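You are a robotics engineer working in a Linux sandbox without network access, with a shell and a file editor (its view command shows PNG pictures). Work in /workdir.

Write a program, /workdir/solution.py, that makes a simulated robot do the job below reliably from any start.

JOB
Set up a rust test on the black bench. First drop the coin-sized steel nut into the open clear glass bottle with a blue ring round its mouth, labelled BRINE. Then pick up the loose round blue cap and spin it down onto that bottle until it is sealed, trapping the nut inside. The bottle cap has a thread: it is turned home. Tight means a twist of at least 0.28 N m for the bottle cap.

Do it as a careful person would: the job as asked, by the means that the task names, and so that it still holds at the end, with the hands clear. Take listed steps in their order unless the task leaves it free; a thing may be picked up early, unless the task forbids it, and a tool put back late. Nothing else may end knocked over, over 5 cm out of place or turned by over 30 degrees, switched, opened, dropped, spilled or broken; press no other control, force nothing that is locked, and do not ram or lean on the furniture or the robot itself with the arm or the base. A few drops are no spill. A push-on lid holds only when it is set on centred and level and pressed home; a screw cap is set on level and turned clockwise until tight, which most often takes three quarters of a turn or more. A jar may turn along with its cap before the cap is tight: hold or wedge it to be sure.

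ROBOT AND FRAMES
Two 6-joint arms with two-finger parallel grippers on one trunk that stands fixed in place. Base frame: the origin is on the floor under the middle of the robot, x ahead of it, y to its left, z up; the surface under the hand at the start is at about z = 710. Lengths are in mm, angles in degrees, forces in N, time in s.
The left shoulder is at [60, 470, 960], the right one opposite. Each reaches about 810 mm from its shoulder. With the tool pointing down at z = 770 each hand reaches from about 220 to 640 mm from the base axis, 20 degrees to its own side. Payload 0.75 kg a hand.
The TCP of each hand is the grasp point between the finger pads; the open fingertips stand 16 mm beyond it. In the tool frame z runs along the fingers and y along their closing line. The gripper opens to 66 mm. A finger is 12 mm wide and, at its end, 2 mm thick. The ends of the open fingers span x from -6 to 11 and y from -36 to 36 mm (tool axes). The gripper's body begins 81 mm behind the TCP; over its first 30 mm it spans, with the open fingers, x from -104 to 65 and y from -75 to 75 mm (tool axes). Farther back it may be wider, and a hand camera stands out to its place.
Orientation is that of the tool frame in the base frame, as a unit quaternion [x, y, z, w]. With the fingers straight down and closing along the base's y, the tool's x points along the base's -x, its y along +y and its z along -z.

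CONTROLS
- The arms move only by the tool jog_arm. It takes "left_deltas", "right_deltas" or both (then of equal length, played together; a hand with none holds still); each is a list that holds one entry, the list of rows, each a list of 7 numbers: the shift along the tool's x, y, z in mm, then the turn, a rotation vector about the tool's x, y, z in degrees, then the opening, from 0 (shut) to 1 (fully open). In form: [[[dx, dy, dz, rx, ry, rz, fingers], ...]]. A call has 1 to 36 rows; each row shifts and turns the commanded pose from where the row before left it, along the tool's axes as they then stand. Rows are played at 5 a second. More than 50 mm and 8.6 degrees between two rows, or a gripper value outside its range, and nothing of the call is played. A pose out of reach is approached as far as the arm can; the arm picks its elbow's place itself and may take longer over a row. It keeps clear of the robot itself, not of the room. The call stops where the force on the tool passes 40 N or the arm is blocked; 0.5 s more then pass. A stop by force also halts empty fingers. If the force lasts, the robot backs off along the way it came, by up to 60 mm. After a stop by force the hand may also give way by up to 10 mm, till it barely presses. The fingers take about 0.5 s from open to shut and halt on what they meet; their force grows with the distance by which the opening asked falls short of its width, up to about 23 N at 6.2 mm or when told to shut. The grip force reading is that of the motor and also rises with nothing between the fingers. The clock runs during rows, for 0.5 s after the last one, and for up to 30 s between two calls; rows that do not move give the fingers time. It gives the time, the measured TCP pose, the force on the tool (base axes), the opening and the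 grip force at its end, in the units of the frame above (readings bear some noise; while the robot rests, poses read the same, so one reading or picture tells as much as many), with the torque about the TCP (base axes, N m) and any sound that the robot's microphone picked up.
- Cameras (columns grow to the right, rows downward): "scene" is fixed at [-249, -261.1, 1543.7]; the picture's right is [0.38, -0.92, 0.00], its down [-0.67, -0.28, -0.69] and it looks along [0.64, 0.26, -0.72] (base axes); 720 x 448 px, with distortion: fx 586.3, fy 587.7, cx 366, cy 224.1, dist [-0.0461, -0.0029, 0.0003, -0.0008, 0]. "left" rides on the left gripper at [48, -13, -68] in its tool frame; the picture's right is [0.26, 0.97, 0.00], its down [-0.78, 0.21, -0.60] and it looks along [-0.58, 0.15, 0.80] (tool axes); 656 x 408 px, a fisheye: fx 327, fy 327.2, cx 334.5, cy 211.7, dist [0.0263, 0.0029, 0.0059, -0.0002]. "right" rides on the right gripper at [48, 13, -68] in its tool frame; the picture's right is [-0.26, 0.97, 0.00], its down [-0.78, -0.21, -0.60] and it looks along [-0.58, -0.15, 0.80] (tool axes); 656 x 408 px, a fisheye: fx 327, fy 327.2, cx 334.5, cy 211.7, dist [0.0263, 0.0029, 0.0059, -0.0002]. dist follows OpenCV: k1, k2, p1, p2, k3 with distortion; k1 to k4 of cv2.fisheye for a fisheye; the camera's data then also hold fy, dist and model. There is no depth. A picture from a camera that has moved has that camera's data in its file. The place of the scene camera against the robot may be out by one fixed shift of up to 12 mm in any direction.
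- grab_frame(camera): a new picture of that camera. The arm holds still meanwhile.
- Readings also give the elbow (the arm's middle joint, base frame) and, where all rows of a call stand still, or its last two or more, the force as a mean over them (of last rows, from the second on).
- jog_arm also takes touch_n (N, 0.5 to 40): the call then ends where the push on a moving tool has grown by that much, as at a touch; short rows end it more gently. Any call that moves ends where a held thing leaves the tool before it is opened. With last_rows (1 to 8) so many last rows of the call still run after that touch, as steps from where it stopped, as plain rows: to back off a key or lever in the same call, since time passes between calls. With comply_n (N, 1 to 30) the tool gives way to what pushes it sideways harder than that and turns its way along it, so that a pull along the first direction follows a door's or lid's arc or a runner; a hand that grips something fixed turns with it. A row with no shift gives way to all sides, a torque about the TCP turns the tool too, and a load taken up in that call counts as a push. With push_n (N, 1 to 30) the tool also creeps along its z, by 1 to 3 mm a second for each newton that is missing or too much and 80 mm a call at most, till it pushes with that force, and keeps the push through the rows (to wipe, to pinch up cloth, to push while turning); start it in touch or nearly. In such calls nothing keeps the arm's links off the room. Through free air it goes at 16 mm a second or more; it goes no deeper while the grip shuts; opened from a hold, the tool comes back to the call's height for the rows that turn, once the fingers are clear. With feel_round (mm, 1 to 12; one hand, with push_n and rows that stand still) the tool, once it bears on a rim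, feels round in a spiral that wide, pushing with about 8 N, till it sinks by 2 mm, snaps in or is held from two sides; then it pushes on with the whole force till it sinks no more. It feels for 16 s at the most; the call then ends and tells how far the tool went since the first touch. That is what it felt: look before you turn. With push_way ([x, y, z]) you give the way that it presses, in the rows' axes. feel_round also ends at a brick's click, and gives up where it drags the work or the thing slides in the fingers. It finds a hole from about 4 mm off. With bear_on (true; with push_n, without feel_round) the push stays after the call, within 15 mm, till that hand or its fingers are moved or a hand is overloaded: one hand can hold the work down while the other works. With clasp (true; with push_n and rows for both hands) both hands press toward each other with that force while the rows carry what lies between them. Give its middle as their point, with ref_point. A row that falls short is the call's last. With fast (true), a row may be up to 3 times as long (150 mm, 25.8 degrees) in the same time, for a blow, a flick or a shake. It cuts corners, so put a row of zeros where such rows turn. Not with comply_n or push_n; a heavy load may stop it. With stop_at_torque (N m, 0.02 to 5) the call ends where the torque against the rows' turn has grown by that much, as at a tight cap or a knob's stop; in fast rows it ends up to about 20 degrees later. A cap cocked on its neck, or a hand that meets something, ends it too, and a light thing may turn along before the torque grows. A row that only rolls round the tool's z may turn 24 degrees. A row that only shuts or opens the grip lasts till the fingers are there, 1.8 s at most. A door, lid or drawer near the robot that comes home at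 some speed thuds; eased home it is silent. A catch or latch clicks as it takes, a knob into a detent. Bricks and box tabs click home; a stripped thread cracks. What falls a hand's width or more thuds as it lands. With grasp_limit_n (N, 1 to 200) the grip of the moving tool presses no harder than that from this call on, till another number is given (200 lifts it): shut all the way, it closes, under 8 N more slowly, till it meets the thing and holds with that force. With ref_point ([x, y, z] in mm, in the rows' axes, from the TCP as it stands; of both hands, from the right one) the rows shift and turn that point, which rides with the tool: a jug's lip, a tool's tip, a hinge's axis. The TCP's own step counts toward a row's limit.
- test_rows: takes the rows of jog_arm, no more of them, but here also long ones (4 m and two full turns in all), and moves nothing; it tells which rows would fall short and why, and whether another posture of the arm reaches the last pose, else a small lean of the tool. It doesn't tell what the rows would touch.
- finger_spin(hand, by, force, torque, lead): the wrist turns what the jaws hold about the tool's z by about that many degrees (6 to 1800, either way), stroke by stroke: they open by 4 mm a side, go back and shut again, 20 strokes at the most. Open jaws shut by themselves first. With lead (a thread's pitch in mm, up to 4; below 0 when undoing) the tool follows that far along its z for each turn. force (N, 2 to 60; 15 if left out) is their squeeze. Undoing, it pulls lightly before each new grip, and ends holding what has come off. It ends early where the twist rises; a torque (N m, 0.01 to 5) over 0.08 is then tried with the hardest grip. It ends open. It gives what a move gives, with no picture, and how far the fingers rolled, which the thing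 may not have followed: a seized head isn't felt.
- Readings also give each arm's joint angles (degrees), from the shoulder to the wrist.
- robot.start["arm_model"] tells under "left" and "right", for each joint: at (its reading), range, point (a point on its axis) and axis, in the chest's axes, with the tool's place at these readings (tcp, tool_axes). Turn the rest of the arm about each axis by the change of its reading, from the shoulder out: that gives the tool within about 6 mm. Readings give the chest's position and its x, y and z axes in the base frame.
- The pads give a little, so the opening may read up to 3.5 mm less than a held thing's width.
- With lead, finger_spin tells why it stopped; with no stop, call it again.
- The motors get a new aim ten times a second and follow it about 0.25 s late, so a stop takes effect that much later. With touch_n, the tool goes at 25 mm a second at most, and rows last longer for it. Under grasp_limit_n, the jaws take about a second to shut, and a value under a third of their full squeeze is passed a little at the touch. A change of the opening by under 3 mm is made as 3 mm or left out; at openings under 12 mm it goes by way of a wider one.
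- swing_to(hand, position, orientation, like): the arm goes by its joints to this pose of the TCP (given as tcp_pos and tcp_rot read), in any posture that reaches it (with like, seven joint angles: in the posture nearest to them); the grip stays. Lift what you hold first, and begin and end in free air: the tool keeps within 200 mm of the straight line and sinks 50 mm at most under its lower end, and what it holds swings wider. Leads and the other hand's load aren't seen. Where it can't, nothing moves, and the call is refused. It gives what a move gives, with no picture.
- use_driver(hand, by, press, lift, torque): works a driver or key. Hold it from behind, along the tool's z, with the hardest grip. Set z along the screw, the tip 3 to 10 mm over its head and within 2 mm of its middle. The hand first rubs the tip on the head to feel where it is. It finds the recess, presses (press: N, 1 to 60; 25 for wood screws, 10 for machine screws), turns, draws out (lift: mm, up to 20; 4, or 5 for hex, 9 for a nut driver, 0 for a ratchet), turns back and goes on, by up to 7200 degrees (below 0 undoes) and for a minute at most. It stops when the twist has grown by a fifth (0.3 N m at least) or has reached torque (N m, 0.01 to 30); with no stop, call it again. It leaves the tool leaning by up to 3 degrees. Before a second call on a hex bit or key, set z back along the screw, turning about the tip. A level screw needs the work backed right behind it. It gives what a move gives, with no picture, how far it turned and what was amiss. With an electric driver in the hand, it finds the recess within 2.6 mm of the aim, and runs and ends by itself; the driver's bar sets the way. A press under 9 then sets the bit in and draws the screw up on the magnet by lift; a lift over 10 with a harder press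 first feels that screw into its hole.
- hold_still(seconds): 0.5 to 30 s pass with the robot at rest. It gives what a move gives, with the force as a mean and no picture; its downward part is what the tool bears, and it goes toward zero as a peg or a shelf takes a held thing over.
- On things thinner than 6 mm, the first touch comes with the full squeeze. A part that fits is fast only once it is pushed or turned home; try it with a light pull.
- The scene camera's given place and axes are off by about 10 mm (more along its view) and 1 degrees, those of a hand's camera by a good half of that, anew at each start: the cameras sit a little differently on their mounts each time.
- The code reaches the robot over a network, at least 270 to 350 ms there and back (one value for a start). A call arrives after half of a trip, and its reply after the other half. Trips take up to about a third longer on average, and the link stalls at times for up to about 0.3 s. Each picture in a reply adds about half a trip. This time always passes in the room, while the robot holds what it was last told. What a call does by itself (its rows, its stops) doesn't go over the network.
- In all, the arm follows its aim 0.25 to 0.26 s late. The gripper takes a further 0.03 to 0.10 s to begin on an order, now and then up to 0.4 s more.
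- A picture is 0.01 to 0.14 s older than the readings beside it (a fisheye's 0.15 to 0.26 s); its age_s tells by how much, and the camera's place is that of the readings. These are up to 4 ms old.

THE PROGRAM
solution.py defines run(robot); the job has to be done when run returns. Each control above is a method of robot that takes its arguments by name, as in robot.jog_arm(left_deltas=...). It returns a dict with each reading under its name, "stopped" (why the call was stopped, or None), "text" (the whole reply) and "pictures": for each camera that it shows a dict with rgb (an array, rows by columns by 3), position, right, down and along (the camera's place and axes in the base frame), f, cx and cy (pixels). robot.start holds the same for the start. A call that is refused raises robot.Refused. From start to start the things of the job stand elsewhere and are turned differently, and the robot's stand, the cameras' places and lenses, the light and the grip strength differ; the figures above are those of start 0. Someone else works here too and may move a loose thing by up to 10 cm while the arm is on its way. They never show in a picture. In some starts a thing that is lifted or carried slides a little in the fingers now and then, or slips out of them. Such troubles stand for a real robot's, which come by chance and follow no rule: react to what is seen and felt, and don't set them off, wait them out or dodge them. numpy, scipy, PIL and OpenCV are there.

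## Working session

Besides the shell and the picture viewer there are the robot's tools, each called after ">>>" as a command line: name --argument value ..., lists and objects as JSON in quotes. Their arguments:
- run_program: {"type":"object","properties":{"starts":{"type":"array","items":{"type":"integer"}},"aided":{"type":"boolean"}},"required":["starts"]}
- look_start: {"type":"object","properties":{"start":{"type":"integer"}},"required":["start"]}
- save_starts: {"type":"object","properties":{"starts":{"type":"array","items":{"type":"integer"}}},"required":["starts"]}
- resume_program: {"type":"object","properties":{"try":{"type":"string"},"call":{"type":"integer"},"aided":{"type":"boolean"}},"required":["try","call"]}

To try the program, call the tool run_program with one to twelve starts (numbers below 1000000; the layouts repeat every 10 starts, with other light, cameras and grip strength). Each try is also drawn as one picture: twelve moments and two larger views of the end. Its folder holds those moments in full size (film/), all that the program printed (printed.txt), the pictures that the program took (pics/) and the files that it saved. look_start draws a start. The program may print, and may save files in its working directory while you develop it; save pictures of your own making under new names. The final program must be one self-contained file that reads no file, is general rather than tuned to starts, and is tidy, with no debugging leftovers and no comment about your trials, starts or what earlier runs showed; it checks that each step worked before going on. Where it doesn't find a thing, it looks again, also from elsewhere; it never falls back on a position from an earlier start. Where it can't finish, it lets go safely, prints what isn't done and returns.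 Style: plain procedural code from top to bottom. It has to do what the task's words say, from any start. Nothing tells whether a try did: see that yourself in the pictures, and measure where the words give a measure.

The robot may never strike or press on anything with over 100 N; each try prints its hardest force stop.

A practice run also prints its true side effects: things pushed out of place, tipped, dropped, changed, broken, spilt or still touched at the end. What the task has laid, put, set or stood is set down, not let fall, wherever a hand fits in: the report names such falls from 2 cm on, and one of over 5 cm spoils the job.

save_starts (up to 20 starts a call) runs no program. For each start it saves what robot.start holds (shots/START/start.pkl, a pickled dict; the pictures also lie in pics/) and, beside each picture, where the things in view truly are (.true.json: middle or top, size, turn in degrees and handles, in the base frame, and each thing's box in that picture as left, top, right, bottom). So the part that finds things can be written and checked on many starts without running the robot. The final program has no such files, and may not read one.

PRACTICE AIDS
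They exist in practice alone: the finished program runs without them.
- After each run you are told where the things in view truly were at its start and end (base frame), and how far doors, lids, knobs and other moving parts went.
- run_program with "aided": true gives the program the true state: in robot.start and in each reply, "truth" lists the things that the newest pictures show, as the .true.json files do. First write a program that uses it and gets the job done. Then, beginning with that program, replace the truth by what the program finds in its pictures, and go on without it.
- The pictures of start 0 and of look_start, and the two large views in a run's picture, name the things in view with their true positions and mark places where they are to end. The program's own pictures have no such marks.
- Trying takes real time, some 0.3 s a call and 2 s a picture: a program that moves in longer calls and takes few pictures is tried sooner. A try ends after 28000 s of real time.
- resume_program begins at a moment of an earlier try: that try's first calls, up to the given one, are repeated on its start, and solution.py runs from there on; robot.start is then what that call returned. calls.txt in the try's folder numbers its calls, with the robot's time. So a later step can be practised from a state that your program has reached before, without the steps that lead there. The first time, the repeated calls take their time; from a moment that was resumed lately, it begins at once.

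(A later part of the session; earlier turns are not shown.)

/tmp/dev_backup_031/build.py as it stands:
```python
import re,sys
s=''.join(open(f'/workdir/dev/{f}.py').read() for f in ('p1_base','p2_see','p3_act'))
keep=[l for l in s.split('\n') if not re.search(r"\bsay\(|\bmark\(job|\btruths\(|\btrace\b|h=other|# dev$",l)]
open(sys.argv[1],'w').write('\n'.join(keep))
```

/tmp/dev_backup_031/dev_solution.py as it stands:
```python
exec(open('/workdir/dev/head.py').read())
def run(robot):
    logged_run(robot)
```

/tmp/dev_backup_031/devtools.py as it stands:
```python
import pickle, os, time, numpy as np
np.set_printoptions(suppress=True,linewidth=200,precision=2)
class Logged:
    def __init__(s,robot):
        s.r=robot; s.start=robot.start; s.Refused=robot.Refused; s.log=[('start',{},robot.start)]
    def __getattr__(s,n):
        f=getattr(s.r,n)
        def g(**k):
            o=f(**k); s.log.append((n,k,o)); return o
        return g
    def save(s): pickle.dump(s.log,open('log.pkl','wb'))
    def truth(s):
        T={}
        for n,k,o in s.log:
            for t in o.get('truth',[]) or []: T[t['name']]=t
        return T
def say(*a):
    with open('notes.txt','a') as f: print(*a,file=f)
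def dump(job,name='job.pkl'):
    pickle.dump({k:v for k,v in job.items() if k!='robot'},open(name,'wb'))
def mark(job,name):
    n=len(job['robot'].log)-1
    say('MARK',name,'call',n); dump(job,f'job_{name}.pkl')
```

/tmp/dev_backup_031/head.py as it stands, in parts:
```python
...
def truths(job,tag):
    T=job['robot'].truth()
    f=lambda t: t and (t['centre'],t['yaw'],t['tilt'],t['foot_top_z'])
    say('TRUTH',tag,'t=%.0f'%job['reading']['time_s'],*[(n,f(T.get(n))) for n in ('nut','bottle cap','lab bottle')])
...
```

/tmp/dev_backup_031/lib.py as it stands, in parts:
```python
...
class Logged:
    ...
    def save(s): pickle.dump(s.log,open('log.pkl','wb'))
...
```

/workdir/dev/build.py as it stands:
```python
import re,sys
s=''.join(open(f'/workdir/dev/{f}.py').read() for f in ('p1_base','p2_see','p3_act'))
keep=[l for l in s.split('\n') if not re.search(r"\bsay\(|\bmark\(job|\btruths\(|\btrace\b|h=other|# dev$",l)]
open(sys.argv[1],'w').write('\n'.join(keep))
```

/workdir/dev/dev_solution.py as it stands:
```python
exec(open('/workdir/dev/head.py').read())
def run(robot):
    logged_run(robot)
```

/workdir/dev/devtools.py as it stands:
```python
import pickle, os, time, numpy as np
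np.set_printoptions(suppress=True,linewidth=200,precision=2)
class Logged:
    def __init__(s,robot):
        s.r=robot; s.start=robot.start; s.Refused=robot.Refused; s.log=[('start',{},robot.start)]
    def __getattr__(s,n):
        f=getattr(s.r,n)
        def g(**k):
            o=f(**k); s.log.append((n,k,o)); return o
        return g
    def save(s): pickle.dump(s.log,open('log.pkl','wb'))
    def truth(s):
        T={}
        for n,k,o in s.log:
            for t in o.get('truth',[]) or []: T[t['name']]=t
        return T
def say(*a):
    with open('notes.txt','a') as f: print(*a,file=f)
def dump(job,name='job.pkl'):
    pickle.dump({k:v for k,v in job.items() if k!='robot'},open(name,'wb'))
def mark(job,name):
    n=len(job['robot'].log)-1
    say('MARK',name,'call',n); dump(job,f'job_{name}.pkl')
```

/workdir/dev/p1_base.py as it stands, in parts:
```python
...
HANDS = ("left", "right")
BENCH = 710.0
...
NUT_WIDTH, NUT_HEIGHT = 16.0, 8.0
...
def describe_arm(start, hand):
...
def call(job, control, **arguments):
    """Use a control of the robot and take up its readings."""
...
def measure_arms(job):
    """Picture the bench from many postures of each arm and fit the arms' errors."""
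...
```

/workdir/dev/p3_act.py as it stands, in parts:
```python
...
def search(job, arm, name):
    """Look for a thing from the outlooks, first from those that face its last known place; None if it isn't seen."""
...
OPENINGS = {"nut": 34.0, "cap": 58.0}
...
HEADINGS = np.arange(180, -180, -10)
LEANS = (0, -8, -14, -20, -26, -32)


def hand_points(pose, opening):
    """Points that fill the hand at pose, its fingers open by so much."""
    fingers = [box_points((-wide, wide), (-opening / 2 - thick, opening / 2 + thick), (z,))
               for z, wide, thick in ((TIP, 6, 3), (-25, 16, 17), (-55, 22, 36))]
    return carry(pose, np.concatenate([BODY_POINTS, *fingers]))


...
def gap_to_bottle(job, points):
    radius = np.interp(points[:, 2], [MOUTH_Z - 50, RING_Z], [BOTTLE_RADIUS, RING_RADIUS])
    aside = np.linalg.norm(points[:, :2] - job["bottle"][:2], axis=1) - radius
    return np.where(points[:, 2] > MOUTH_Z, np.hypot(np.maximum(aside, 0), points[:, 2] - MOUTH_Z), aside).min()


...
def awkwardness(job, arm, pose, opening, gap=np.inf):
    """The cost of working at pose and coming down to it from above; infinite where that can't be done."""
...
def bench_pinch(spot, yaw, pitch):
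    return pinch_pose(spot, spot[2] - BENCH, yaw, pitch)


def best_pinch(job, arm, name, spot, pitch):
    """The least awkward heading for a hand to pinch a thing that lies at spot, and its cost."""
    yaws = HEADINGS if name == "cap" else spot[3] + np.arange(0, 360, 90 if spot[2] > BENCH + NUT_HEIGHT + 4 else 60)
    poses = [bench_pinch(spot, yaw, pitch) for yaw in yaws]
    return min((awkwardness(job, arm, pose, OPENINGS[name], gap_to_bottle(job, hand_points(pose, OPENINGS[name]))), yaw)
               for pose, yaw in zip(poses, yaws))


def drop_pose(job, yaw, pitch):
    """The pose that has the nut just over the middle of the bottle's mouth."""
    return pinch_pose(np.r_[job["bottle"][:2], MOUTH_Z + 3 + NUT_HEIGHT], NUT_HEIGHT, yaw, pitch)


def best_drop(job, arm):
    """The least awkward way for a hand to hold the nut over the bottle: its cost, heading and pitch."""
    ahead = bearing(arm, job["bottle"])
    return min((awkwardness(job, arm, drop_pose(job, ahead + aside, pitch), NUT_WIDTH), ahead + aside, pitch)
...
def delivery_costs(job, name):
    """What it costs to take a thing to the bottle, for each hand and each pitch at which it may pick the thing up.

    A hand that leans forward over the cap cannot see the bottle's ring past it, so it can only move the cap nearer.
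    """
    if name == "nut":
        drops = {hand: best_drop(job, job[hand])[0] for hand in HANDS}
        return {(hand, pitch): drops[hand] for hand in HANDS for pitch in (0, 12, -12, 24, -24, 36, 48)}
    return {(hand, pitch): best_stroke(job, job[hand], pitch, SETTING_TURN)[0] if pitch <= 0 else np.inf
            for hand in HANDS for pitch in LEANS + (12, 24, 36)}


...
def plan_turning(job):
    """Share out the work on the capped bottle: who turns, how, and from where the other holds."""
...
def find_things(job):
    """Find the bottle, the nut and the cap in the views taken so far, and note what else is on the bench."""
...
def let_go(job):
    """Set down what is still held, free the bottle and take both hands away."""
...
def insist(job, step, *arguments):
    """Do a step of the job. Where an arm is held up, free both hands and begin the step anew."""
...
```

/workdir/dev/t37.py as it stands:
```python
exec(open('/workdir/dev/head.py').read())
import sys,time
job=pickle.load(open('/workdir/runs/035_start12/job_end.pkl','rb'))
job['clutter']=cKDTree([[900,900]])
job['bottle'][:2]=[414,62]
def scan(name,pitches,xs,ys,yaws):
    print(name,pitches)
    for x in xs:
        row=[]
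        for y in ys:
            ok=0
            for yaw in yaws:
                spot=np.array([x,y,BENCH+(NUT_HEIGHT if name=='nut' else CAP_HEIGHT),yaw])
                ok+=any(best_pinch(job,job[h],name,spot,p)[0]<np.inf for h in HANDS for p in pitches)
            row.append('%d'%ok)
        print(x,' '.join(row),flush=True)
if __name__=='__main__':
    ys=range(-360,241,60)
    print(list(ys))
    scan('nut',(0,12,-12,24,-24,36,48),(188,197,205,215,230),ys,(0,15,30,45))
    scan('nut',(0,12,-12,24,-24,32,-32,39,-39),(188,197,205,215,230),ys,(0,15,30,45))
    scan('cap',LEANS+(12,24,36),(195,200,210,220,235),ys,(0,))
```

```bash
cd /workdir && cp dev/p3_act.py dev/p3_act_042.py && python3 - <<'EOF'
p='dev/p3_act.py'
s=open(p).read()
def sub(old,new):
    global s
    assert s.count(old)==1,old
    s=s.replace(old,new)
sub('''LEANS = (0, -8, -14, -20, -26, -32)
''','''LEANS = (0, -8, -14, -20, -26, -32)
FORWARD_LEANS = (12, 24, 33, 40)             # any steeper, and the gripper's body meets the bench
''')
sub('''    """The least awkward heading for a hand to pinch a thing that lies at spot, and its cost."""
    yaws = HEADINGS if name == "cap" else spot[3] + np.arange(0, 360, 90 if spot[2] > BENCH + NUT_HEIGHT + 4 else 60)
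    poses = [bench_pinch(spot, yaw, pitch) for yaw in yaws]
    return min((awkwardness(job, arm, pose, OPENINGS[name], gap_to_bottle(job, hand_points(pose, OPENINGS[name]))), yaw)
               for pose, yaw in zip(poses, yaws))
''','''    """The least awkward heading for a hand to pinch a thing that lies at spot, and its cost.

    A nut is best taken square to its flats, but it can be taken askew where there is no room for that.
    """
    period = 90 if spot[2] > BENCH + NUT_HEIGHT + 4 else 60
    plans = []
    for offset in HEADINGS:
        skew = abs((offset + period / 2) % period - period / 2) if name == "nut" else 0
        yaw = offset + (spot[3] if name == "nut" else 0)
        pose = bench_pinch(spot, yaw, pitch)
        if skew <= 20:
            gap = gap_to_bottle(job, hand_points(pose, OPENINGS[name]))
            plans.append((awkwardness(job, arm, pose, OPENINGS[name], gap) + 3 * skew, yaw))
    return min(plans)
''')
sub('''for pitch in (0, 12, -12, 24, -24, 36, 48)}''','''for pitch in (0, -12, -24) + FORWARD_LEANS}''')
sub('''for pitch in LEANS + (12, 24, 36)}''','''for pitch in LEANS + FORWARD_LEANS}''')
open(p,'w').write(s)
EOF
cat > dev/t38.py <<'EOF'
exec(open('/workdir/dev/t37.py').read().split("if __name__")[0])
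ys=range(-360,241,120)
print(list(ys))
scan('nut',(0,-12,-24)+FORWARD_LEANS,(186,189,193,197,205),ys,(0,15,30,45))
scan('cap',LEANS+FORWARD_LEANS,(190,195,200),ys,(0,))
t=time.time()
spot=np.array([197,-264,718,-136.])
for p in (0,-12,-24)+FORWARD_LEANS: print(p,best_pinch(job,job['right'],'nut',spot,p))
print(time.time()-t)
ys=range(-240,181,60); print('bottle',list(ys))
for x in (215,225,240,260,300,400,450,480,510,535):
    row=[]
    for y in ys:
        job['bottle'][:2]=[x,y]
        a=min(delivery_costs(job,'nut').values())<np.inf
        b=min(delivery_costs(job,'cap').values())<np.inf
        try: plan_turning(job); c=True
        except Unfinished: c=False
        row.append('n'*a+'-'*(1-a)+'c'*b+'-'*(1-b)+'t'*c+'-'*(1-c))
    print(x,' '.join(row),flush=True)
EOF
time python3 dev/t38.py
```

```text
[-360, -240, -120, 0, 120, 240]
nut (0, -12, -24, 12, 24, 33, 40)
186 1 1 1 1 1 1
189 3 3 3 3 3 3
193 4 4 4 4 4 4
197 4 4 4 4 4 4
205 4 4 4 4 4 4
cap (0, -8, -14, -20, -26, -32, 12, 24, 33, 40)
190 1 1 1 1 1 1
195 1 1 1 1 1 1
200 1 1 1 1 1 1
0 (np.float64(inf), np.float64(-306.0))
-12 (np.float64(inf), np.float64(-306.0))
-24 (np.float64(inf), np.float64(-306.0))
12 (np.float64(inf), np.float64(-306.0))
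24 (np.float64(inf), np.float64(-306.0))
33 (np.float64(inf), np.float64(-306.0))
40 (np.float64(58.84417123614474), np.float64(-16.0))
0.1925809383392334
bottle [-240, -180, -120, -60, 0, 60, 120, 180]Traceback (most recent call last):
  File "/workdir/dev/t38.py", line 19, in <module>
    row.append('n'*a+'-'*(1-a)+'c'*b+'-'*(1-b)+'t'*c+'-'*(1-c))
               ~~~^~
TypeError: can't multiply sequence by non-int of type 'numpy.bool'

real	0m39.291s
user	0m39.266s
sys	0m0.112s
```

```bash
cd /workdir && cat > dev/t39.py <<'EOF'
exec(open('/workdir/dev/t37.py').read().split("if __name__")[0])
ys=range(-240,181,60); print('bottle',list(ys))
x=int(sys.argv[1])
row=[]
for y in ys:
    job['bottle'][:2]=[x,y]
    a=bool(min(delivery_costs(job,'nut').values())<np.inf)
    b=bool(min(delivery_costs(job,'cap').values())<np.inf)
    try: plan_turning(job); c=True
    except Unfinished: c=False
    row.append(('n' if a else '-')+('c' if b else '-')+('t' if c else '-'))
print(x,' '.join(row),flush=True)
EOF
nproc; time (for x in 215 230 250 300 420 450 480 510 535; do OMP_NUM_THREADS=1 python3 dev/t39.py $x & done | grep -v bottle | sort -n)
```

```text
2
215 nc- nc- nct nct nct nct nct nc-
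230 nc- nc- nct nct nct nct nct nc-
250 nc- nct nct nct nct nct nct nct
300 nc- nct nct nct nct nct nct nct
420 nc- nc- nct nct nct nct nct nc-
450 nc- nc- nct nct nct nct nct nc-
480 nc- nc- nc- nct nct nct nc- nc-
510 nc- nc- nc- nct nct nct nc- nc-
535 nc- nc- nc- nct nc- nct nc- nc-
real	2m6.182s
user	0m0.001s
sys	0m0.014s
```

```bash
cd /workdir && cat > dev/t40.py <<'EOF'
import glob,pickle,numpy as np,os
for f in sorted(glob.glob('/workdir/runs/*/log.pkl')):
    try: log=pickle.load(open(f,'rb'))
    except Exception as e: continue
    last={}; out=[]
    for i,(n,k,o) in enumerate(log):
        for t in o.get('truth',[]) or []:
            if t['name'] in('nut','bottle cap','lab bottle'):
                c=np.array(t['centre']); 
                if t['name'] in last:
                    p=last[t['name']]
                    onb=lambda v: abs(v[2]-{'nut':714,'bottle cap':718,'lab bottle':780}[t['name']])<1.1
                    if onb(c) and onb(p) and np.linalg.norm(c-p)>20: out.append((t['name'],i,p[:2].astype(int).tolist(),c[:2].astype(int).tolist()))
                last[t['name']]=c
    print(f.split('/')[-2],len(log),out if out else '')
EOF
timeout 550 python3 dev/t40.py > /tmp/moves.txt; wc -l /tmp/moves.txt; grep '\[' /tmp/moves.txt | cut -c1-220
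```

```text
0 /tmp/moves.txtTraceback (most recent call last):
  File "/workdir/dev/t40.py", line 6, in <module>
    for i,(n,k,o) in enumerate(log):
          ^^^^^^^
ValueError: too many values to unpack (expected 3)
```

```bash
cd /workdir && sed -i 's/for i,(n,k,o) in enumerate(log):/for i,e in enumerate(log):\n        o=e[2] if isinstance(e,tuple) and len(e)==3 and isinstance(e[2],dict) else {}/' dev/t40.py && timeout 570 python3 -u dev/t40.py > /tmp/moves.txt; wc -l /tmp/moves.txt; grep '\[' /tmp/moves.txt | cut -c1-220
```

```text
71 /tmp/moves.txt
005_start0 199 [('nut', 135, [319, -261], [372, -284])]
007_start1 86 [('nut', 82, [317, -183], [268, -145])]
015_start4 138 [('nut', 102, [427, -74], [477, -25])]
021_start1 262 [('nut', 92, [317, -183], [265, -229])]
022_start3 492 [('nut', 95, [264, -193], [237, -106])]
022_start7 303 [('nut', 106, [339, -185], [398, -197])]
029_start10 301 [('nut', 100, [319, -261], [392, -224])]
029_start11 279 [('nut', 92, [317, -183], [356, -140])]
030_start22 365 [('nut', 139, [521, -171], [463, -97])]
030_start34 152 [('nut', 97, [427, -74], [350, -105])]
031_start44 383 [('nut', 191, [425, -74], [461, -117])]
035_start25 444 [('nut', 100, [412, -125], [423, -63])]
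```

```bash
cd /workdir && cat > dev/t41.py <<'EOF'
exec(open('/workdir/dev/head.py').read())
import glob,re
NUT={0:(319,-261),1:(317,-183),2:(476,-195),3:(264,-193),4:(427,-74),5:(412,-125),6:(450,-185),7:(339,-185),8:(383,-184),9:(265,-170)}
BOT={0:(279,-83),1:(257,-18),2:(323,-117),3:(414,62),4:(291,-2),5:(430,-10),6:(432,16),7:(352,-87),8:(340,6),9:(398,-75)}
rng=np.random.default_rng(int(sys.argv[1]))
for L in range(int(sys.argv[1]),10,2):
    fs=[f for f in sorted(glob.glob('/workdir/runs/*/job_end.pkl')) if int(re.search(r'start(\d+)',f)[1])%10==L]
    job=None
    for f in fs[::-1]:
        j=pickle.load(open(f,'rb'))
        if 'clutter' in j: job=j; break
    if job is None: print(L,'none'); continue
    job['bottle'][:2]=BOT[L]
    bad=[];tight=[];n=0
    while n<45:
        a,r=rng.uniform(0,6.283),rng.uniform(50,100)
        s=np.array([NUT[L][0]+r*np.cos(a),NUT[L][1]+r*np.sin(a),718,rng.uniform(0,60)])
        dc=job['clutter'].query(s[:2])[0]; db=np.linalg.norm(s[:2]-BOT[L])-35
        if s[0]<190 or dc<15 or db<15: continue
        n+=1
        c=min(best_pinch(job,job[h],'nut',s,p)[0] for h in HANDS for p in (0,-12,-24)+FORWARD_LEANS)
        if c==np.inf: bad.append((s[:2].round().tolist(),round(dc),round(db)))
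        elif c>150: tight.append((s[:2].round().tolist(),round(dc),round(db),round(c)))
    print(L,f.split('/')[-2],'bad',bad,'tight',tight,flush=True)
EOF
time (OMP_NUM_THREADS=1 python3 dev/t41.py 0 & OMP_NUM_THREADS=1 python3 dev/t41.py 1; wait)
```

```text
1 029_start21 bad [] tight []
0 031_start30 bad [] tight []
3 030_start23 bad [] tight []
2 035_start12 bad [] tight []
5 035_start25 bad [] tight [([468.0, -77.0], 35, 42, 316), ([460.0, -104.0], 21, 64, 250), ([476.0, -49.0], 30, 26, 388), ([463.0, -110.0], 16, 70, 297), ([432.0, -66.0], 65, 21, 288), ([446.0, -59.0], 61, 17, 316), ([450.0, -64.0], 55, 23, 333), ([431.0, -60.0], 70, 15, 295), ([426.0, -60.0], 74, 16, 285), ([463.0, -92.0], 25, 53, 297), ([467.0, -83.0], 30, 47, 310)]
4 035_start24 bad [] tight [([505.0, -121.0], 19, 210, 292)]
7 035_start17 bad [([303.0, -108.0], 188, 19), ([294.0, -99.0], 199, 24)] tight [([418.0, -132.0], 73, 45, 260)]
6 035_start106 bad [] tight []
9 035_start19 bad [] tight []
8 029_start18 bad [] tight []
real	3m37.131s
user	6m24.577s
sys	0m1.081s
```

```bash
cd /workdir && python3 dev/build.py /workdir/solution.py && diff dev/final_042.py solution.py; python3 -m py_compile solution.py && awk 'length>120' solution.py | wc -l; cp solution.py dev/final_044.py
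```

```text
864a865
> FORWARD_LEANS = (12, 24, 33, 40)             # any steeper, and the gripper's body meets the bench
937,941c938,951
<     """The least awkward heading for a hand to pinch a thing that lies at spot, and its cost."""
<     yaws = HEADINGS if name == "cap" else spot[3] + np.arange(0, 360, 90 if spot[2] > BENCH + NUT_HEIGHT + 4 else 60)
<     poses = [bench_pinch(spot, yaw, pitch) for yaw in yaws]
<     return min((awkwardness(job, arm, pose, OPENINGS[name], gap_to_bottle(job, hand_points(pose, OPENINGS[name]))), yaw)
<                for pose, yaw in zip(poses, yaws))
---
>     """The least awkward heading for a hand to pinch a thing that lies at spot, and its cost.
> 
>     A nut is best taken square to its flats, but it can be taken askew where there is no room for that.
>     """
>     period = 90 if spot[2] > BENCH + NUT_HEIGHT + 4 else 60
>     plans = []
>     for offset in HEADINGS:
>         skew = abs((offset + period / 2) % period - period / 2) if name == "nut" else 0
>         yaw = offset + (spot[3] if name == "nut" else 0)
>         pose = bench_pinch(spot, yaw, pitch)
>         if skew <= 20:
>             gap = gap_to_bottle(job, hand_points(pose, OPENINGS[name]))
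>             plans.append((awkwardness(job, arm, pose, OPENINGS[name], gap) + 3 * skew, yaw))
>     return min(plans)
1065c1075
<         return {(hand, pitch): drops[hand] for hand in HANDS for pitch in (0, 12, -12, 24, -24, 36, 48)}
---
>         return {(hand, pitch): drops[hand] for hand in HANDS for pitch in (0, -12, -24) + FORWARD_LEANS}
1067c1077
<             for hand in HANDS for pitch in LEANS + (12, 24, 36)}
---
>             for hand in HANDS for pitch in LEANS + FORWARD_LEANS}
0
```

>>> run_program --starts '[303]'

```text
start 303: the program ran to its end; ended at 685 s after 317 calls; force stops 1, the hardest at 40 N; side effects: none; picture: runs/044_start303/film.png
truly, at the start (base frame, mm): nut middle [264.0, -193.0, 714.0], turned -150.0 degrees; lab bottle middle [414.0, 62.0, 780.0], turned -101.0 degrees; bottle cap middle [300.0, 170.0, 718.0], turned -90.0 degrees; marker pen middle [471.0, 197.0, 719.0], turned -176.0 degrees; marker cap middle [476.0, 146.0, 718.0], turned -176.0 degrees; stirrer plate heat dial middle [573.0, 195.0, 760.0], turned to 270.0 degrees (shut 270.0, open 0.0); small lab beaker middle [561.0, 321.0, 748.0], turned -120.0 degrees; medium lab beaker middle [510.0, 410.0, 757.0], turned -80.0 degrees; stirrer plate stir dial middle [573.0, 105.0, 760.0], turned to 0.0 degrees (shut 0.0, open 180.0); conical flask middle [530.0, -20.0, 782.0], turned -90.0 degrees; blue bottle cap middle [660.0, 450.0, 878.0], turned -90.0 degrees; petri dish middle [500.0, -140.0, 717.0], turned -90.0 degrees
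truly, at the end (base frame, mm): lab bottle middle [414.0, 64.0, 780.0], turned -106.0 degrees; bottle cap middle [414.0, 64.0, 846.0], turned 63.0 degrees; pad of report forms middle [490.0, -290.0, 714.0], turned -85.0 degrees; marker pen middle [471.0, 197.0, 719.0], turned -176.0 degrees; medium lab beaker middle [510.0, 410.0, 757.0], turned -80.0 degrees; small lab beaker middle [561.0, 321.0, 748.0], turned -120.0 degrees; marker cap middle [476.0, 146.0, 718.0], turned -176.0 degrees; petri dish middle [500.0, -140.0, 717.0], turned -90.0 degrees; lab balance tare button middle [641.0, -300.0, 771.0], slid to -0.0 (shut 0.0, open 2.0); stirrer plate stir dial middle [573.0, 105.0, 760.0], turned to 0.0 degrees (shut 0.0, open 180.0); conical flask middle [530.0, -20.0, 782.0], turned -90.0 degrees
truly, parts that move: stirrer plate heat dial turns from 270 (shut) to 0 (open) degrees: 270 at the start, 270 to 270 on the way, 270 at the end; stirrer plate stir dial turns from 0 (shut) to 180 (open) degrees: 0 at the start, 0 to 0 on the way, 0 at the end; first strip end turns from 0 (shut) to 90 (open) degrees: 0 at the start, 0 to 0 on the way, 0 at the end; second strip end turns from 0 (shut) to 90 (open) degrees: 0 at the start, 0 to 0 on the way, 0 at the end; lab balance tare button slides from 0 (shut) to 2 (open) mm: -0 at the start, -0 to -0 on the way, -0 at the end; third strip end turns from 0 (shut) to 90 (open) degrees: 0 at the start, 0 to 0 on the way, 0 at the end; lab balance side door slides from 0 (shut) to 108 (open) mm: 0 at the start, 0 to 0 on the way, 0 at the end
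Done: the nut is in the bottle and the cap is tight, at a twist of 0.56 N m as read.
```

```bash
cd /workdir && cp dev/dev_solution.py solution.py && cat dev/lg.py | head -30
```

```text
import pickle,sys,numpy as np
L=pickle.load(open(sys.argv[1]+'/log.pkl','rb'))
a,b=int(sys.argv[2]),int(sys.argv[3])
for i,(n,k,o) in list(enumerate(L))[a:b]:
    if n=='grab_frame':
        print(i,'pic',k['camera'],[(t['name'],t['centre'],t['tilt']) for t in o.get('truth',[]) if t['name'] in('nut','bottle cap','lab bottle')]); continue
    h='left' if 'left_deltas' in k or k.get('hand')=='left' else 'right' if 'right_deltas' in k or k.get('hand')=='right' else h if 'h' in dir() else 'left'
    rows=k.get(h+'_deltas',[[]])[0]
    print(i,n[:4],h[0],len(rows),{a:b for a,b in k.items() if a in('push_n','feel_round')} or '',o['time_s'],o[h+'_tcp_pos'],'F',o[h+'_force'],'w',o[h+'_gripper_width'],'q',np.round(o[h+'_joint angles']).astype(int)[[0,1,3,4,5,6]].tolist(),o['stopped'] or '')
```

>>> run_program --starts '[303]' --aided true

```text
start 303: the program ran to its end; ended at 604 s after 271 calls; force stops 0; side effects: none; picture: runs/045_start303/film.png
truly, at the start (base frame, mm): nut middle [264.0, -193.0, 714.0], turned -150.0 degrees; lab bottle middle [414.0, 62.0, 780.0], turned -101.0 degrees; bottle cap middle [300.0, 170.0, 718.0], turned -90.0 degrees; marker pen middle [471.0, 197.0, 719.0], turned -176.0 degrees; marker cap middle [476.0, 146.0, 718.0], turned -176.0 degrees; stirrer plate heat dial middle [573.0, 195.0, 760.0], turned to 270.0 degrees (shut 270.0, open 0.0); small lab beaker middle [561.0, 321.0, 748.0], turned -120.0 degrees; medium lab beaker middle [510.0, 410.0, 757.0], turned -80.0 degrees; stirrer plate stir dial middle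 [573.0, 105.0, 760.0], turned to 0.0 degrees (shut 0.0, open 180.0); conical flask middle [530.0, -20.0, 782.0], turned -90.0 degrees; blue bottle cap middle [660.0, 450.0, 878.0], turned -90.0 degrees; petri dish middle [500.0, -140.0, 717.0], turned -90.0 degrees
truly, at the end (base frame, mm): lab bottle middle [408.0, 64.0, 780.0], turned -96.0 degrees; bottle cap middle [408.0, 64.0, 846.0], turned 65.0 degrees; pad of report forms middle [490.0, -290.0, 714.0], turned -85.0 degrees; marker pen middle [471.0, 197.0, 719.0], turned -176.0 degrees; medium lab beaker middle [510.0, 410.0, 757.0], turned -80.0 degrees; small lab beaker middle [561.0, 321.0, 748.0], turned -120.0 degrees; marker cap middle [476.0, 146.0, 718.0], turned -176.0 degrees; petri dish middle [500.0, -140.0, 717.0], turned -90.0 degrees; lab balance tare button middle [641.0, -300.0, 771.0], slid to -0.0 (shut 0.0, open 2.0); stirrer plate stir dial middle [573.0, 105.0, 760.0], turned to 0.0 degrees (shut 0.0, open 180.0); conical flask middle [530.0, -20.0, 782.0], turned -90.0 degrees
truly, parts that move: stirrer plate heat dial turns from 270 (shut) to 0 (open) degrees: 270 at the start, 270 to 270 on the way, 270 at the end; stirrer plate stir dial turns from 0 (shut) to 180 (open) degrees: 0 at the start, 0 to 0 on the way, 0 at the end; first strip end turns from 0 (shut) to 90 (open) degrees: 0 at the start, 0 to 0 on the way, 0 at the end; second strip end turns from 0 (shut) to 90 (open) degrees: 0 at the start, 0 to 0 on the way, 0 at the end; lab balance tare button slides from 0 (shut) to 2 (open) mm: -0 at the start, -0 to -0 on the way, -0 at the end; third strip end turns from 0 (shut) to 90 (open) degrees: 0 at the start, 0 to 0 on the way, 0 at the end; lab balance side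 door slides from 0 (shut) to 108 (open) mm: 0 at the start, 0 to 0 on the way, 0 at the end
Done: the nut is in the bottle and the cap is tight, at a twist of 0.63 N m as read.
```

```bash
cd /workdir && cp dev/final_044.py solution.py && ls runs | tail -1 && python3 - <<'EOF'
import pickle,glob
f=sorted(glob.glob('/workdir/runs/*_start303/log.pkl'))[-1]
log=pickle.load(open(f,'rb'))
for i,(n,k,o) in enumerate(log):
    if o.get('stopped'): print(i,n,o['time_s'],o['stopped'])
EOF
```

```text
045_start303
```

```bash
cd /workdir && cmp solution.py dev/final_044.py && echo same; sed -n 95,175p runs/044_start303/calls.txt | awk '{printf "%s:%s:%s ", $1,$2,substr($4,1,4)} END {print ""}'; ls runs/044_start303/pics | grep png | tr '\n' ' '; python3 dev/lg.py runs/045_start303 82 112 | cut -c1-170
```

```text
same
95:217.6:hold 96:217.9:grab 97:221.1:jog_ 98:222.5:hold 99:222.8:grab 100:227.7:jog_ 101:230.9:jog_ 102:234.7:jog_ 103:236.3:jog_ 104:237.8:hold 105:239.2:hold 106:239.5:grab 107:243.9:jog_ 108:245.4:jog_ 109:246.8:jog_ 110:248.2:hold 111:248.5:grab 112:251.7:jog_ 113:253.1:hold 114:253.4:grab 115:256.6:jog_ 116:258.3:jog_ 117:260.7:jog_ 118:262.2:jog_ 119:263.6:jog_ 120:265.1:jog_ 121:266.5:jog_ 122:267.9:jog_ 123:269.4:jog_ 124:270.8:hold 125:271.1:grab 126:273.6:jog_ 127:275.4:jog_ 128:278.1:jog_ 129:282.0:jog_ 130:287.8:jog_ 131:289.3:hold 132:289.6:grab 133:292.9:jog_ 134:294.3:jog_ 135:296.0:jog_ 136:297.4:jog_ 137:298.8:jog_ 138:300.2:hold 139:301.7:hold 140:303.1:hold 141:304.5:hold 142:305.9:hold 143:306.2:grab 144:308.9:jog_ 145:311.4:jog_ 146:313.5:jog_ 147:315.3:jog_ 148:320.7:jog_ 149:322.1:hold 150:322.4:grab 151:327.8:jog_ 152:335.9:jog_ 153:341.1:jog_ 154:346.1:jog_ 155:348.7:jog_ 156:350.6:jog_ 157:352.0:hold 158:352.3:grab 159:357.2:jog_ 160:358.6:hold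 161:358.9:grab 162:362.2:jog_ 163:363.7:hold 164:364.0:grab 165:367.2:jog_ 166:369.5:jog_ 167:371.1:jog_ 168:372.6:jog_ 169:374.0:hold 170:375.4:hold 171:376.9:hold 172:378.4:hold 173:379.8:hold 174:381.2:hold 175:382.7:hold 
000_left.png 000_right.png 000_scene.png 009_left.png 013_left.png 017_left.png 022_left.png 026_left.png 030_left.png 035_left.png 039_left.png 043_left.png 046_left.png 051_left.png 055_left.png 063_right.png 067_right.png 071_right.png 075_right.png 079_right.png 083_right.png 086_right.png 091_right.png 095_right.png 098_right.png 102_right.png 105_right.png 118_right.png 122_right.png 126_right.png 134_right.png 140_right.png 143_right.png 155_right.png 163_right.png 175_right.png 183_right.png 193_left.png 196_left.png 199_left.png 212_left.png 216_left.png 221_left.png 241_left.png 276_left.png 295_left.png 302_left.png 306_left.png 315_left.png 360_left.png 82 jog_ r 4  197.7 [267.8, -187.8, 899.6] F [1.0, 0.4, -8.2] w 34.0 q [52, 13, 106, 4, 72, 18] 
83 hold r 0  199.1 [267.9, -187.5, 900.1] F [2.2, 3.4, -6.8] w 34.0 q [52, 13, 106, 4, 72, 18] 
84 hold r 0  200.5 [267.9, -187.1, 900.3] F [5.4, 4.6, -5.3] w 34.0 q [52, 12, 106, 4, 72, 18] 
85 pic right [('nut', [264.0, -193.0, 714.0], 0), ('lab bottle', [414.0, 62.0, 780.0], 0), ('bottle cap', [300.0, 170.0, 718.0], 0)]
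86 jog_ r 15  205.5 [265.7, -189.4, 797.4] F [0.1, 1.4, 6.3] w 34.0 q [52, 24, 112, 4, 55, 17] 
87 hold r 0  207.0 [265.6, -189.6, 797.0] F [0.3, 1.8, 6.3] w 34.0 q [52, 24, 112, 4, 55, 17] 
88 hold r 0  208.4 [265.5, -189.8, 796.6] F [0.8, 1.2, 5.6] w 34.0 q [52, 24, 112, 4, 55, 17] 
89 hold r 0  209.8 [265.4, -190.1, 796.3] F [0.2, -0.5, 5.8] w 34.0 q [52, 24, 112, 4, 55, 17] 
90 hold r 0  211.2 [265.2, -190.3, 796.1] F [0.1, 0.9, 4.6] w 34.0 q [52, 24, 112, 4, 55, 17] 
91 pic right [('nut', [264.0, -193.0, 714.0], 0), ('lab bottle', [414.0, 62.0, 780.0], 0), ('bottle cap', [300.0, 170.0, 718.0], 0)]
92 jog_ r 8  214.6 [266.2, -188.5, 755.8] F [2.2, 3.3, 5.9] w 34.0 q [52, 30, 112, 5, 48, 16] 
93 hold r 0  216.1 [265.9, -188.9, 755.5] F [1.0, 2.3, 5.8] w 34.0 q [52, 30, 112, 5, 48, 16] 
94 hold r 0  217.6 [265.7, -189.3, 755.0] F [0.5, 1.7, 4.9] w 34.0 q [52, 30, 112, 5, 48, 16] 
95 hold r 0  219.0 [265.6, -189.6, 754.7] F [0.3, 2.3, 5.6] w 34.0 q [52, 30, 112, 5, 48, 16] 
96 pic right [('nut', [264.0, -193.0, 714.0], 0), ('lab bottle', [414.0, 62.0, 780.0], 0), ('bottle cap', [300.0, 170.0, 718.0], 0)]
97 jog_ r 8  222.4 [266.4, -190.1, 737.9] F [-4.8, -6.5, 7.0] w 34.0 q [52, 33, 112, 5, 46, 15] 
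98 jog_ r 7  224.7 [265.3, -190.4, 728.5] F [-6.7, -8.8, 6.7] w 34.0 q [52, 34, 112, 5, 44, 15] 
99 jog_ r 3  226.1 [265.4, -189.4, 728.2] F [-6.5, -10.5, 6.9] w 34.0 q [52, 34, 112, 5, 44, 16] 
100 jog_ r 3  227.5 [265.6, -188.8, 727.5] F [-8.5, -8.9, 5.7] w 34.0 q [52, 34, 112, 5, 44, 15] 
101 jog_ r 4  229.2 [266.2, -188.7, 727.9] F [2.5, 4.1, -9.4] w 34.0 q [52, 34, 112, 5, 44, 16] 
102 jog_ r 3  230.6 [266.4, -189.9, 728.7] F [-0.2, -1.4, -9.2] w 34.0 q [52, 34, 112, 5, 45, 16] 
103 hold r 0  232.0 [266.6, -189.5, 729.1] F [-0.9, -0.4, -9.2] w 34.0 q [52, 34, 112, 5, 45, 16] 
104 hold r 0  233.4 [266.6, -188.9, 729.4] F [0.6, -0.9, -7.7] w 34.0 q [52, 34, 112, 5, 45, 16] 
105 hold r 0  234.8 [266.7, -188.6, 729.7] F [1.4, 0.3, -7.2] w 34.0 q [52, 34, 112, 5, 45, 16] 
106 pic right [('nut', [264.0, -193.0, 714.0], 0), ('lab bottle', [414.0, 62.0, 780.0], 0), ('bottle cap', [300.0, 170.0, 718.0], 0)]
107 jog_ r 7  238.2 [267.6, -189.6, 726.0] F [1.3, 1.0, 9.4] w 33.9 q [52, 35, 112, 5, 44, 16] 
108 jog_ r 4  240.0 [266.5, -188.5, 725.8] F [0.7, 4.8, 8.8] w 15.3 q [52, 35, 112, 5, 44, 16] 
109 jog_ r 9  242.7 [267.5, -187.8, 755.1] F [8.2, 9.1, -9.6] w 15.3 q [52, 30, 112, 5, 48, 16] 
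110 jog_ r 15  246.5 [266.4, -191.3, 896.5] F [-0.7, -0.8, -10.6] w 15.3 q [52, 13, 107, 3, 72, 18] 
111 jog_ r 29  253.1 [411.8, 56.7, 894.5] F [-14.1, -21.3, -0.5] w 15.3 q [57, 44, 57, -2, 53, 0] 
```

View /workdir/runs/044_start303/film.png

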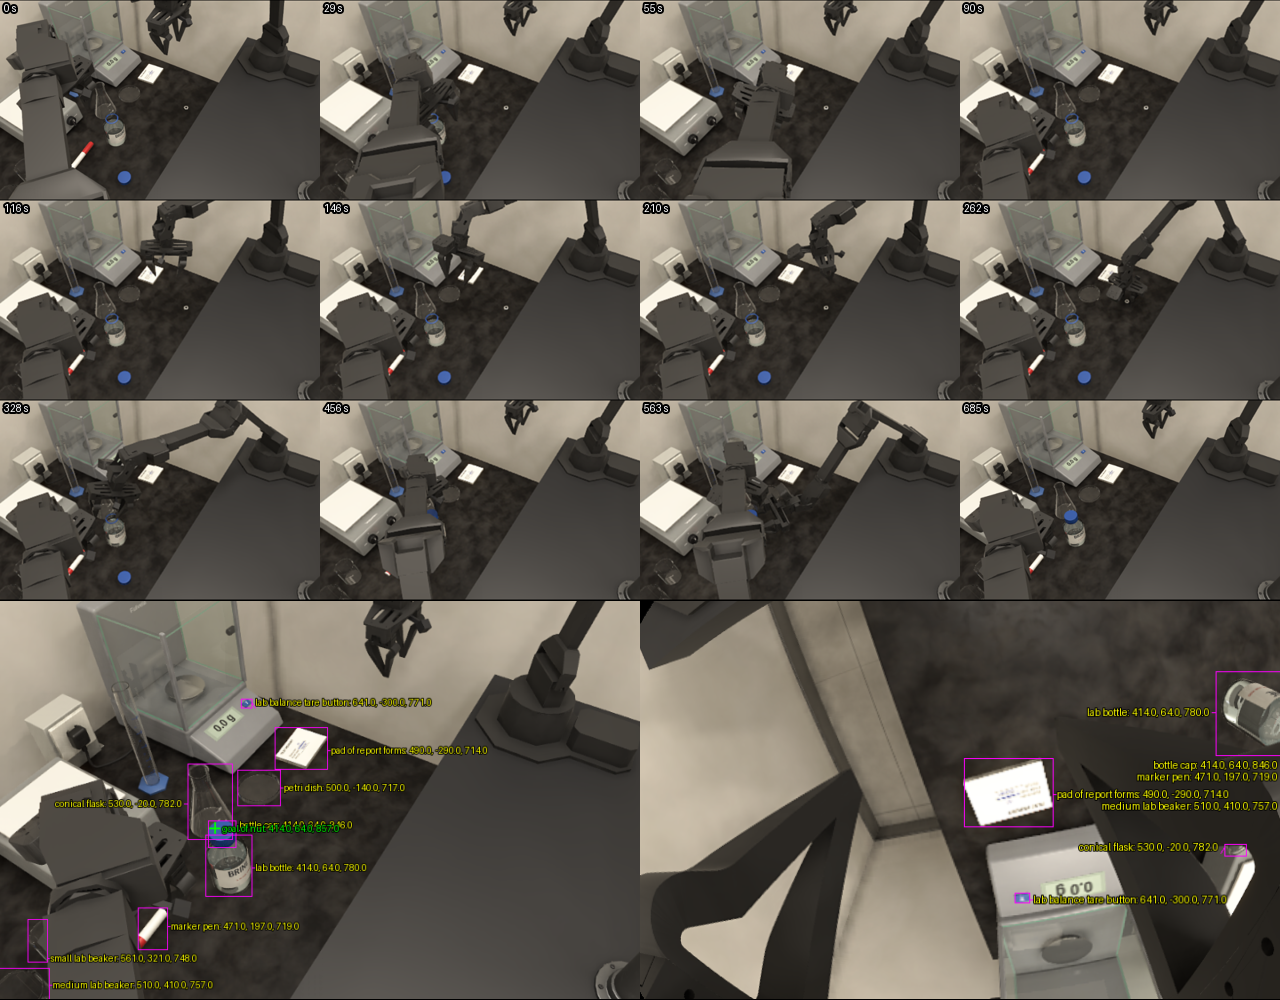

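>>> save_starts --starts '[303]'

```text
shots/303: start.pkl, pics/000_scene.true.json, pics/000_right.true.json, pics/000_left.true.json
```

```bash
cd /workdir && cat > solution.py <<'EOF'
exec(open('/workdir/dev/head.py').read())
def run(robot):
    robot=Logged(robot)
    start=pickle.load(open('/workdir/shots/303/start.pkl','rb'))
    job={"robot":robot,"reading":start,"views":[],"links":[]}
    for h in HANDS: job[h]=describe_arm(start,h)
    try:
        call(job,'hold_still',seconds=0.5)
        measure_arms(job); find_things(job); mark(job,'cal')
        print('nut',job['nut'])
        insist(job,drop_nut); truths(job,'nut')
        let_go(job)
    except Unfinished as e: print('FAIL',e)
    finally:
        robot.save(); dump(job,'job_end.pkl')
EOF
awk 'NR>=176 {printf "%s:%.1f%s ", $1,$2-p,substr($4,1,1)} {p=$2} END {print ""}' runs/044_start303/calls.txt
```

```text
176:0.3g 177:2.6j 178:1.4h 179:0.3g 180:3.5j 181:3.8j 182:4.2j 183:1.5h 184:0.3g 185:3.5j 186:1.4j 187:1.6j 188:1.5j 189:1.6j 190:1.5j 191:1.4j 192:1.4j 193:1.7j 194:1.4j 195:1.5j 196:1.5j 197:1.4j 198:1.6j 199:1.5j 200:1.4h 201:1.4h 202:1.4h 203:0.3g 204:2.4j 205:1.4j 206:1.5j 207:1.4j 208:1.5j 209:1.6j 210:1.6j 211:1.4j 212:1.5j 213:2.0j 214:1.8j 215:2.0j 216:1.8j 217:2.4j 218:2.5j 219:2.4j 220:2.6j 221:2.5j 222:1.8j 223:2.4j 224:2.3j 225:1.4h 226:1.5h 227:1.4h 228:1.4h 229:1.4h 230:1.5h 231:1.4h 232:1.5h 233:1.4h 234:1.4h 235:0.3g 236:9.4j 237:1.7j 238:3.6s 239:4.8j 240:2.7j 241:6.6j 242:2.6j 243:1.4h 244:1.4h 245:1.4h 246:1.5h 247:1.4h 248:1.5h 249:1.4h 250:1.4h 251:1.4h 252:1.4h 253:0.3g 254:4.2j 255:2.5j 256:1.4j 257:1.5h 258:1.4h 259:0.3g 260:3.8j 261:1.4j 262:1.5h 263:0.3g 264:3.5j 265:1.4j 266:1.4j 267:1.9j 268:2.9j 269:1.6j 270:1.5h 271:0.3g 272:2.9j 273:2.6j 274:2.4j 275:3.0j 276:1.5j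 277:1.8j 278:2.5j 279:2.2j 280:2.2j 281:2.3j 282:2.2j 283:2.2j 284:2.3j 285:2.2j 286:2.3j 287:2.2j 288:2.3j 289:2.2j 290:2.2j 291:2.2j 292:2.3j 293:1.6j 294:2.5j 295:1.8j 296:2.0j 297:2.6j 298:2.3j 299:1.8j 300:2.4j 301:6.9j 302:1.7j 303:3.3j 304:1.9j 305:2.6j 306:2.4j 307:3.9j 308:3.4j 309:3.7s 310:8.0j 311:2.7j 312:1.4h 313:0.3g 314:2.9j 315:6.4j 316:3.0j 317:1.7j 
```

>>> resume_program --try "043_start303" --call 103 --aided true

```text
start 303: the program ran to its end; ended at 522 s after 133 calls; force stops 0; side effects: none; picture: runs/047_start303/film.png
truly, at the start (base frame, mm): nut middle [264.0, -193.0, 714.0], turned -150.0 degrees; lab bottle middle [414.0, 62.0, 780.0], turned -101.0 degrees; bottle cap middle [300.0, 170.0, 718.0], turned -90.0 degrees; marker pen middle [471.0, 197.0, 719.0], turned -176.0 degrees; marker cap middle [476.0, 146.0, 718.0], turned -176.0 degrees; stirrer plate heat dial middle [573.0, 195.0, 760.0], turned to 270.0 degrees (shut 270.0, open 0.0); small lab beaker middle [561.0, 321.0, 748.0], turned -120.0 degrees; medium lab beaker middle [510.0, 410.0, 757.0], turned -80.0 degrees; stirrer plate stir dial middle [573.0, 105.0, 760.0], turned to 0.0 degrees (shut 0.0, open 180.0); conical flask middle [530.0, -20.0, 782.0], turned -90.0 degrees; blue bottle cap middle [660.0, 450.0, 878.0], turned -90.0 degrees; petri dish middle [500.0, -140.0, 717.0], turned -90.0 degrees
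truly, at the end (base frame, mm): nut middle [417.0, 79.0, 718.0], turned -49.0 degrees; lab bottle middle [414.0, 62.0, 780.0], turned -101.0 degrees; bottle cap middle [300.0, 170.0, 718.0], turned -90.0 degrees; pad of report forms middle [490.0, -290.0, 714.0], turned -85.0 degrees; marker pen middle [471.0, 197.0, 719.0], turned -176.0 degrees; medium lab beaker middle [510.0, 410.0, 757.0], turned -80.0 degrees; marker cap middle [476.0, 146.0, 718.0], turned -176.0 degrees; petri dish middle [500.0, -140.0, 717.0], turned -90.0 degrees; small lab beaker middle [561.0, 321.0, 748.0], turned -120.0 degrees; stirrer plate heat dial middle [573.0, 195.0, 760.0], turned to 270.0 degrees (shut 270.0, open 0.0); lab balance tare button middle [641.0, -300.0, 771.0], slid to -0.0 (shut 0.0, open 2.0); stirrer plate stir dial middle [573.0, 105.0, 760.0], turned to 0.0 degrees (shut 0.0, open 180.0); conical flask middle [530.0, -20.0, 782.0], turned -90.0 degrees
truly, parts that move: stirrer plate heat dial turns from 270 (shut) to 0 (open) degrees: 270 at the start, 270 to 270 on the way, 270 at the end; stirrer plate stir dial turns from 0 (shut) to 180 (open) degrees: 0 at the start, 0 to 0 on the way, 0 at the end; first strip end turns from 0 (shut) to 90 (open) degrees: 0 at the start, 0 to 0 on the way, 0 at the end; second strip end turns from 0 (shut) to 90 (open) degrees: 0 at the start, 0 to 0 on the way, 0 at the end; lab balance tare button slides from 0 (shut) to 2 (open) mm: -0 at the start, -0 to -0 on the way, -0 at the end; lab balance side door slides from 0 (shut) to 108 (open) mm: 0 at the start, 0 to 0 on the way, 0 at the end; third strip end turns from 0 (shut) to 90 (open) degrees: 0 at the start, 0 to 0 on the way, 0 at the end
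nut [ 198.39 -264.    718.    -13.28]
```

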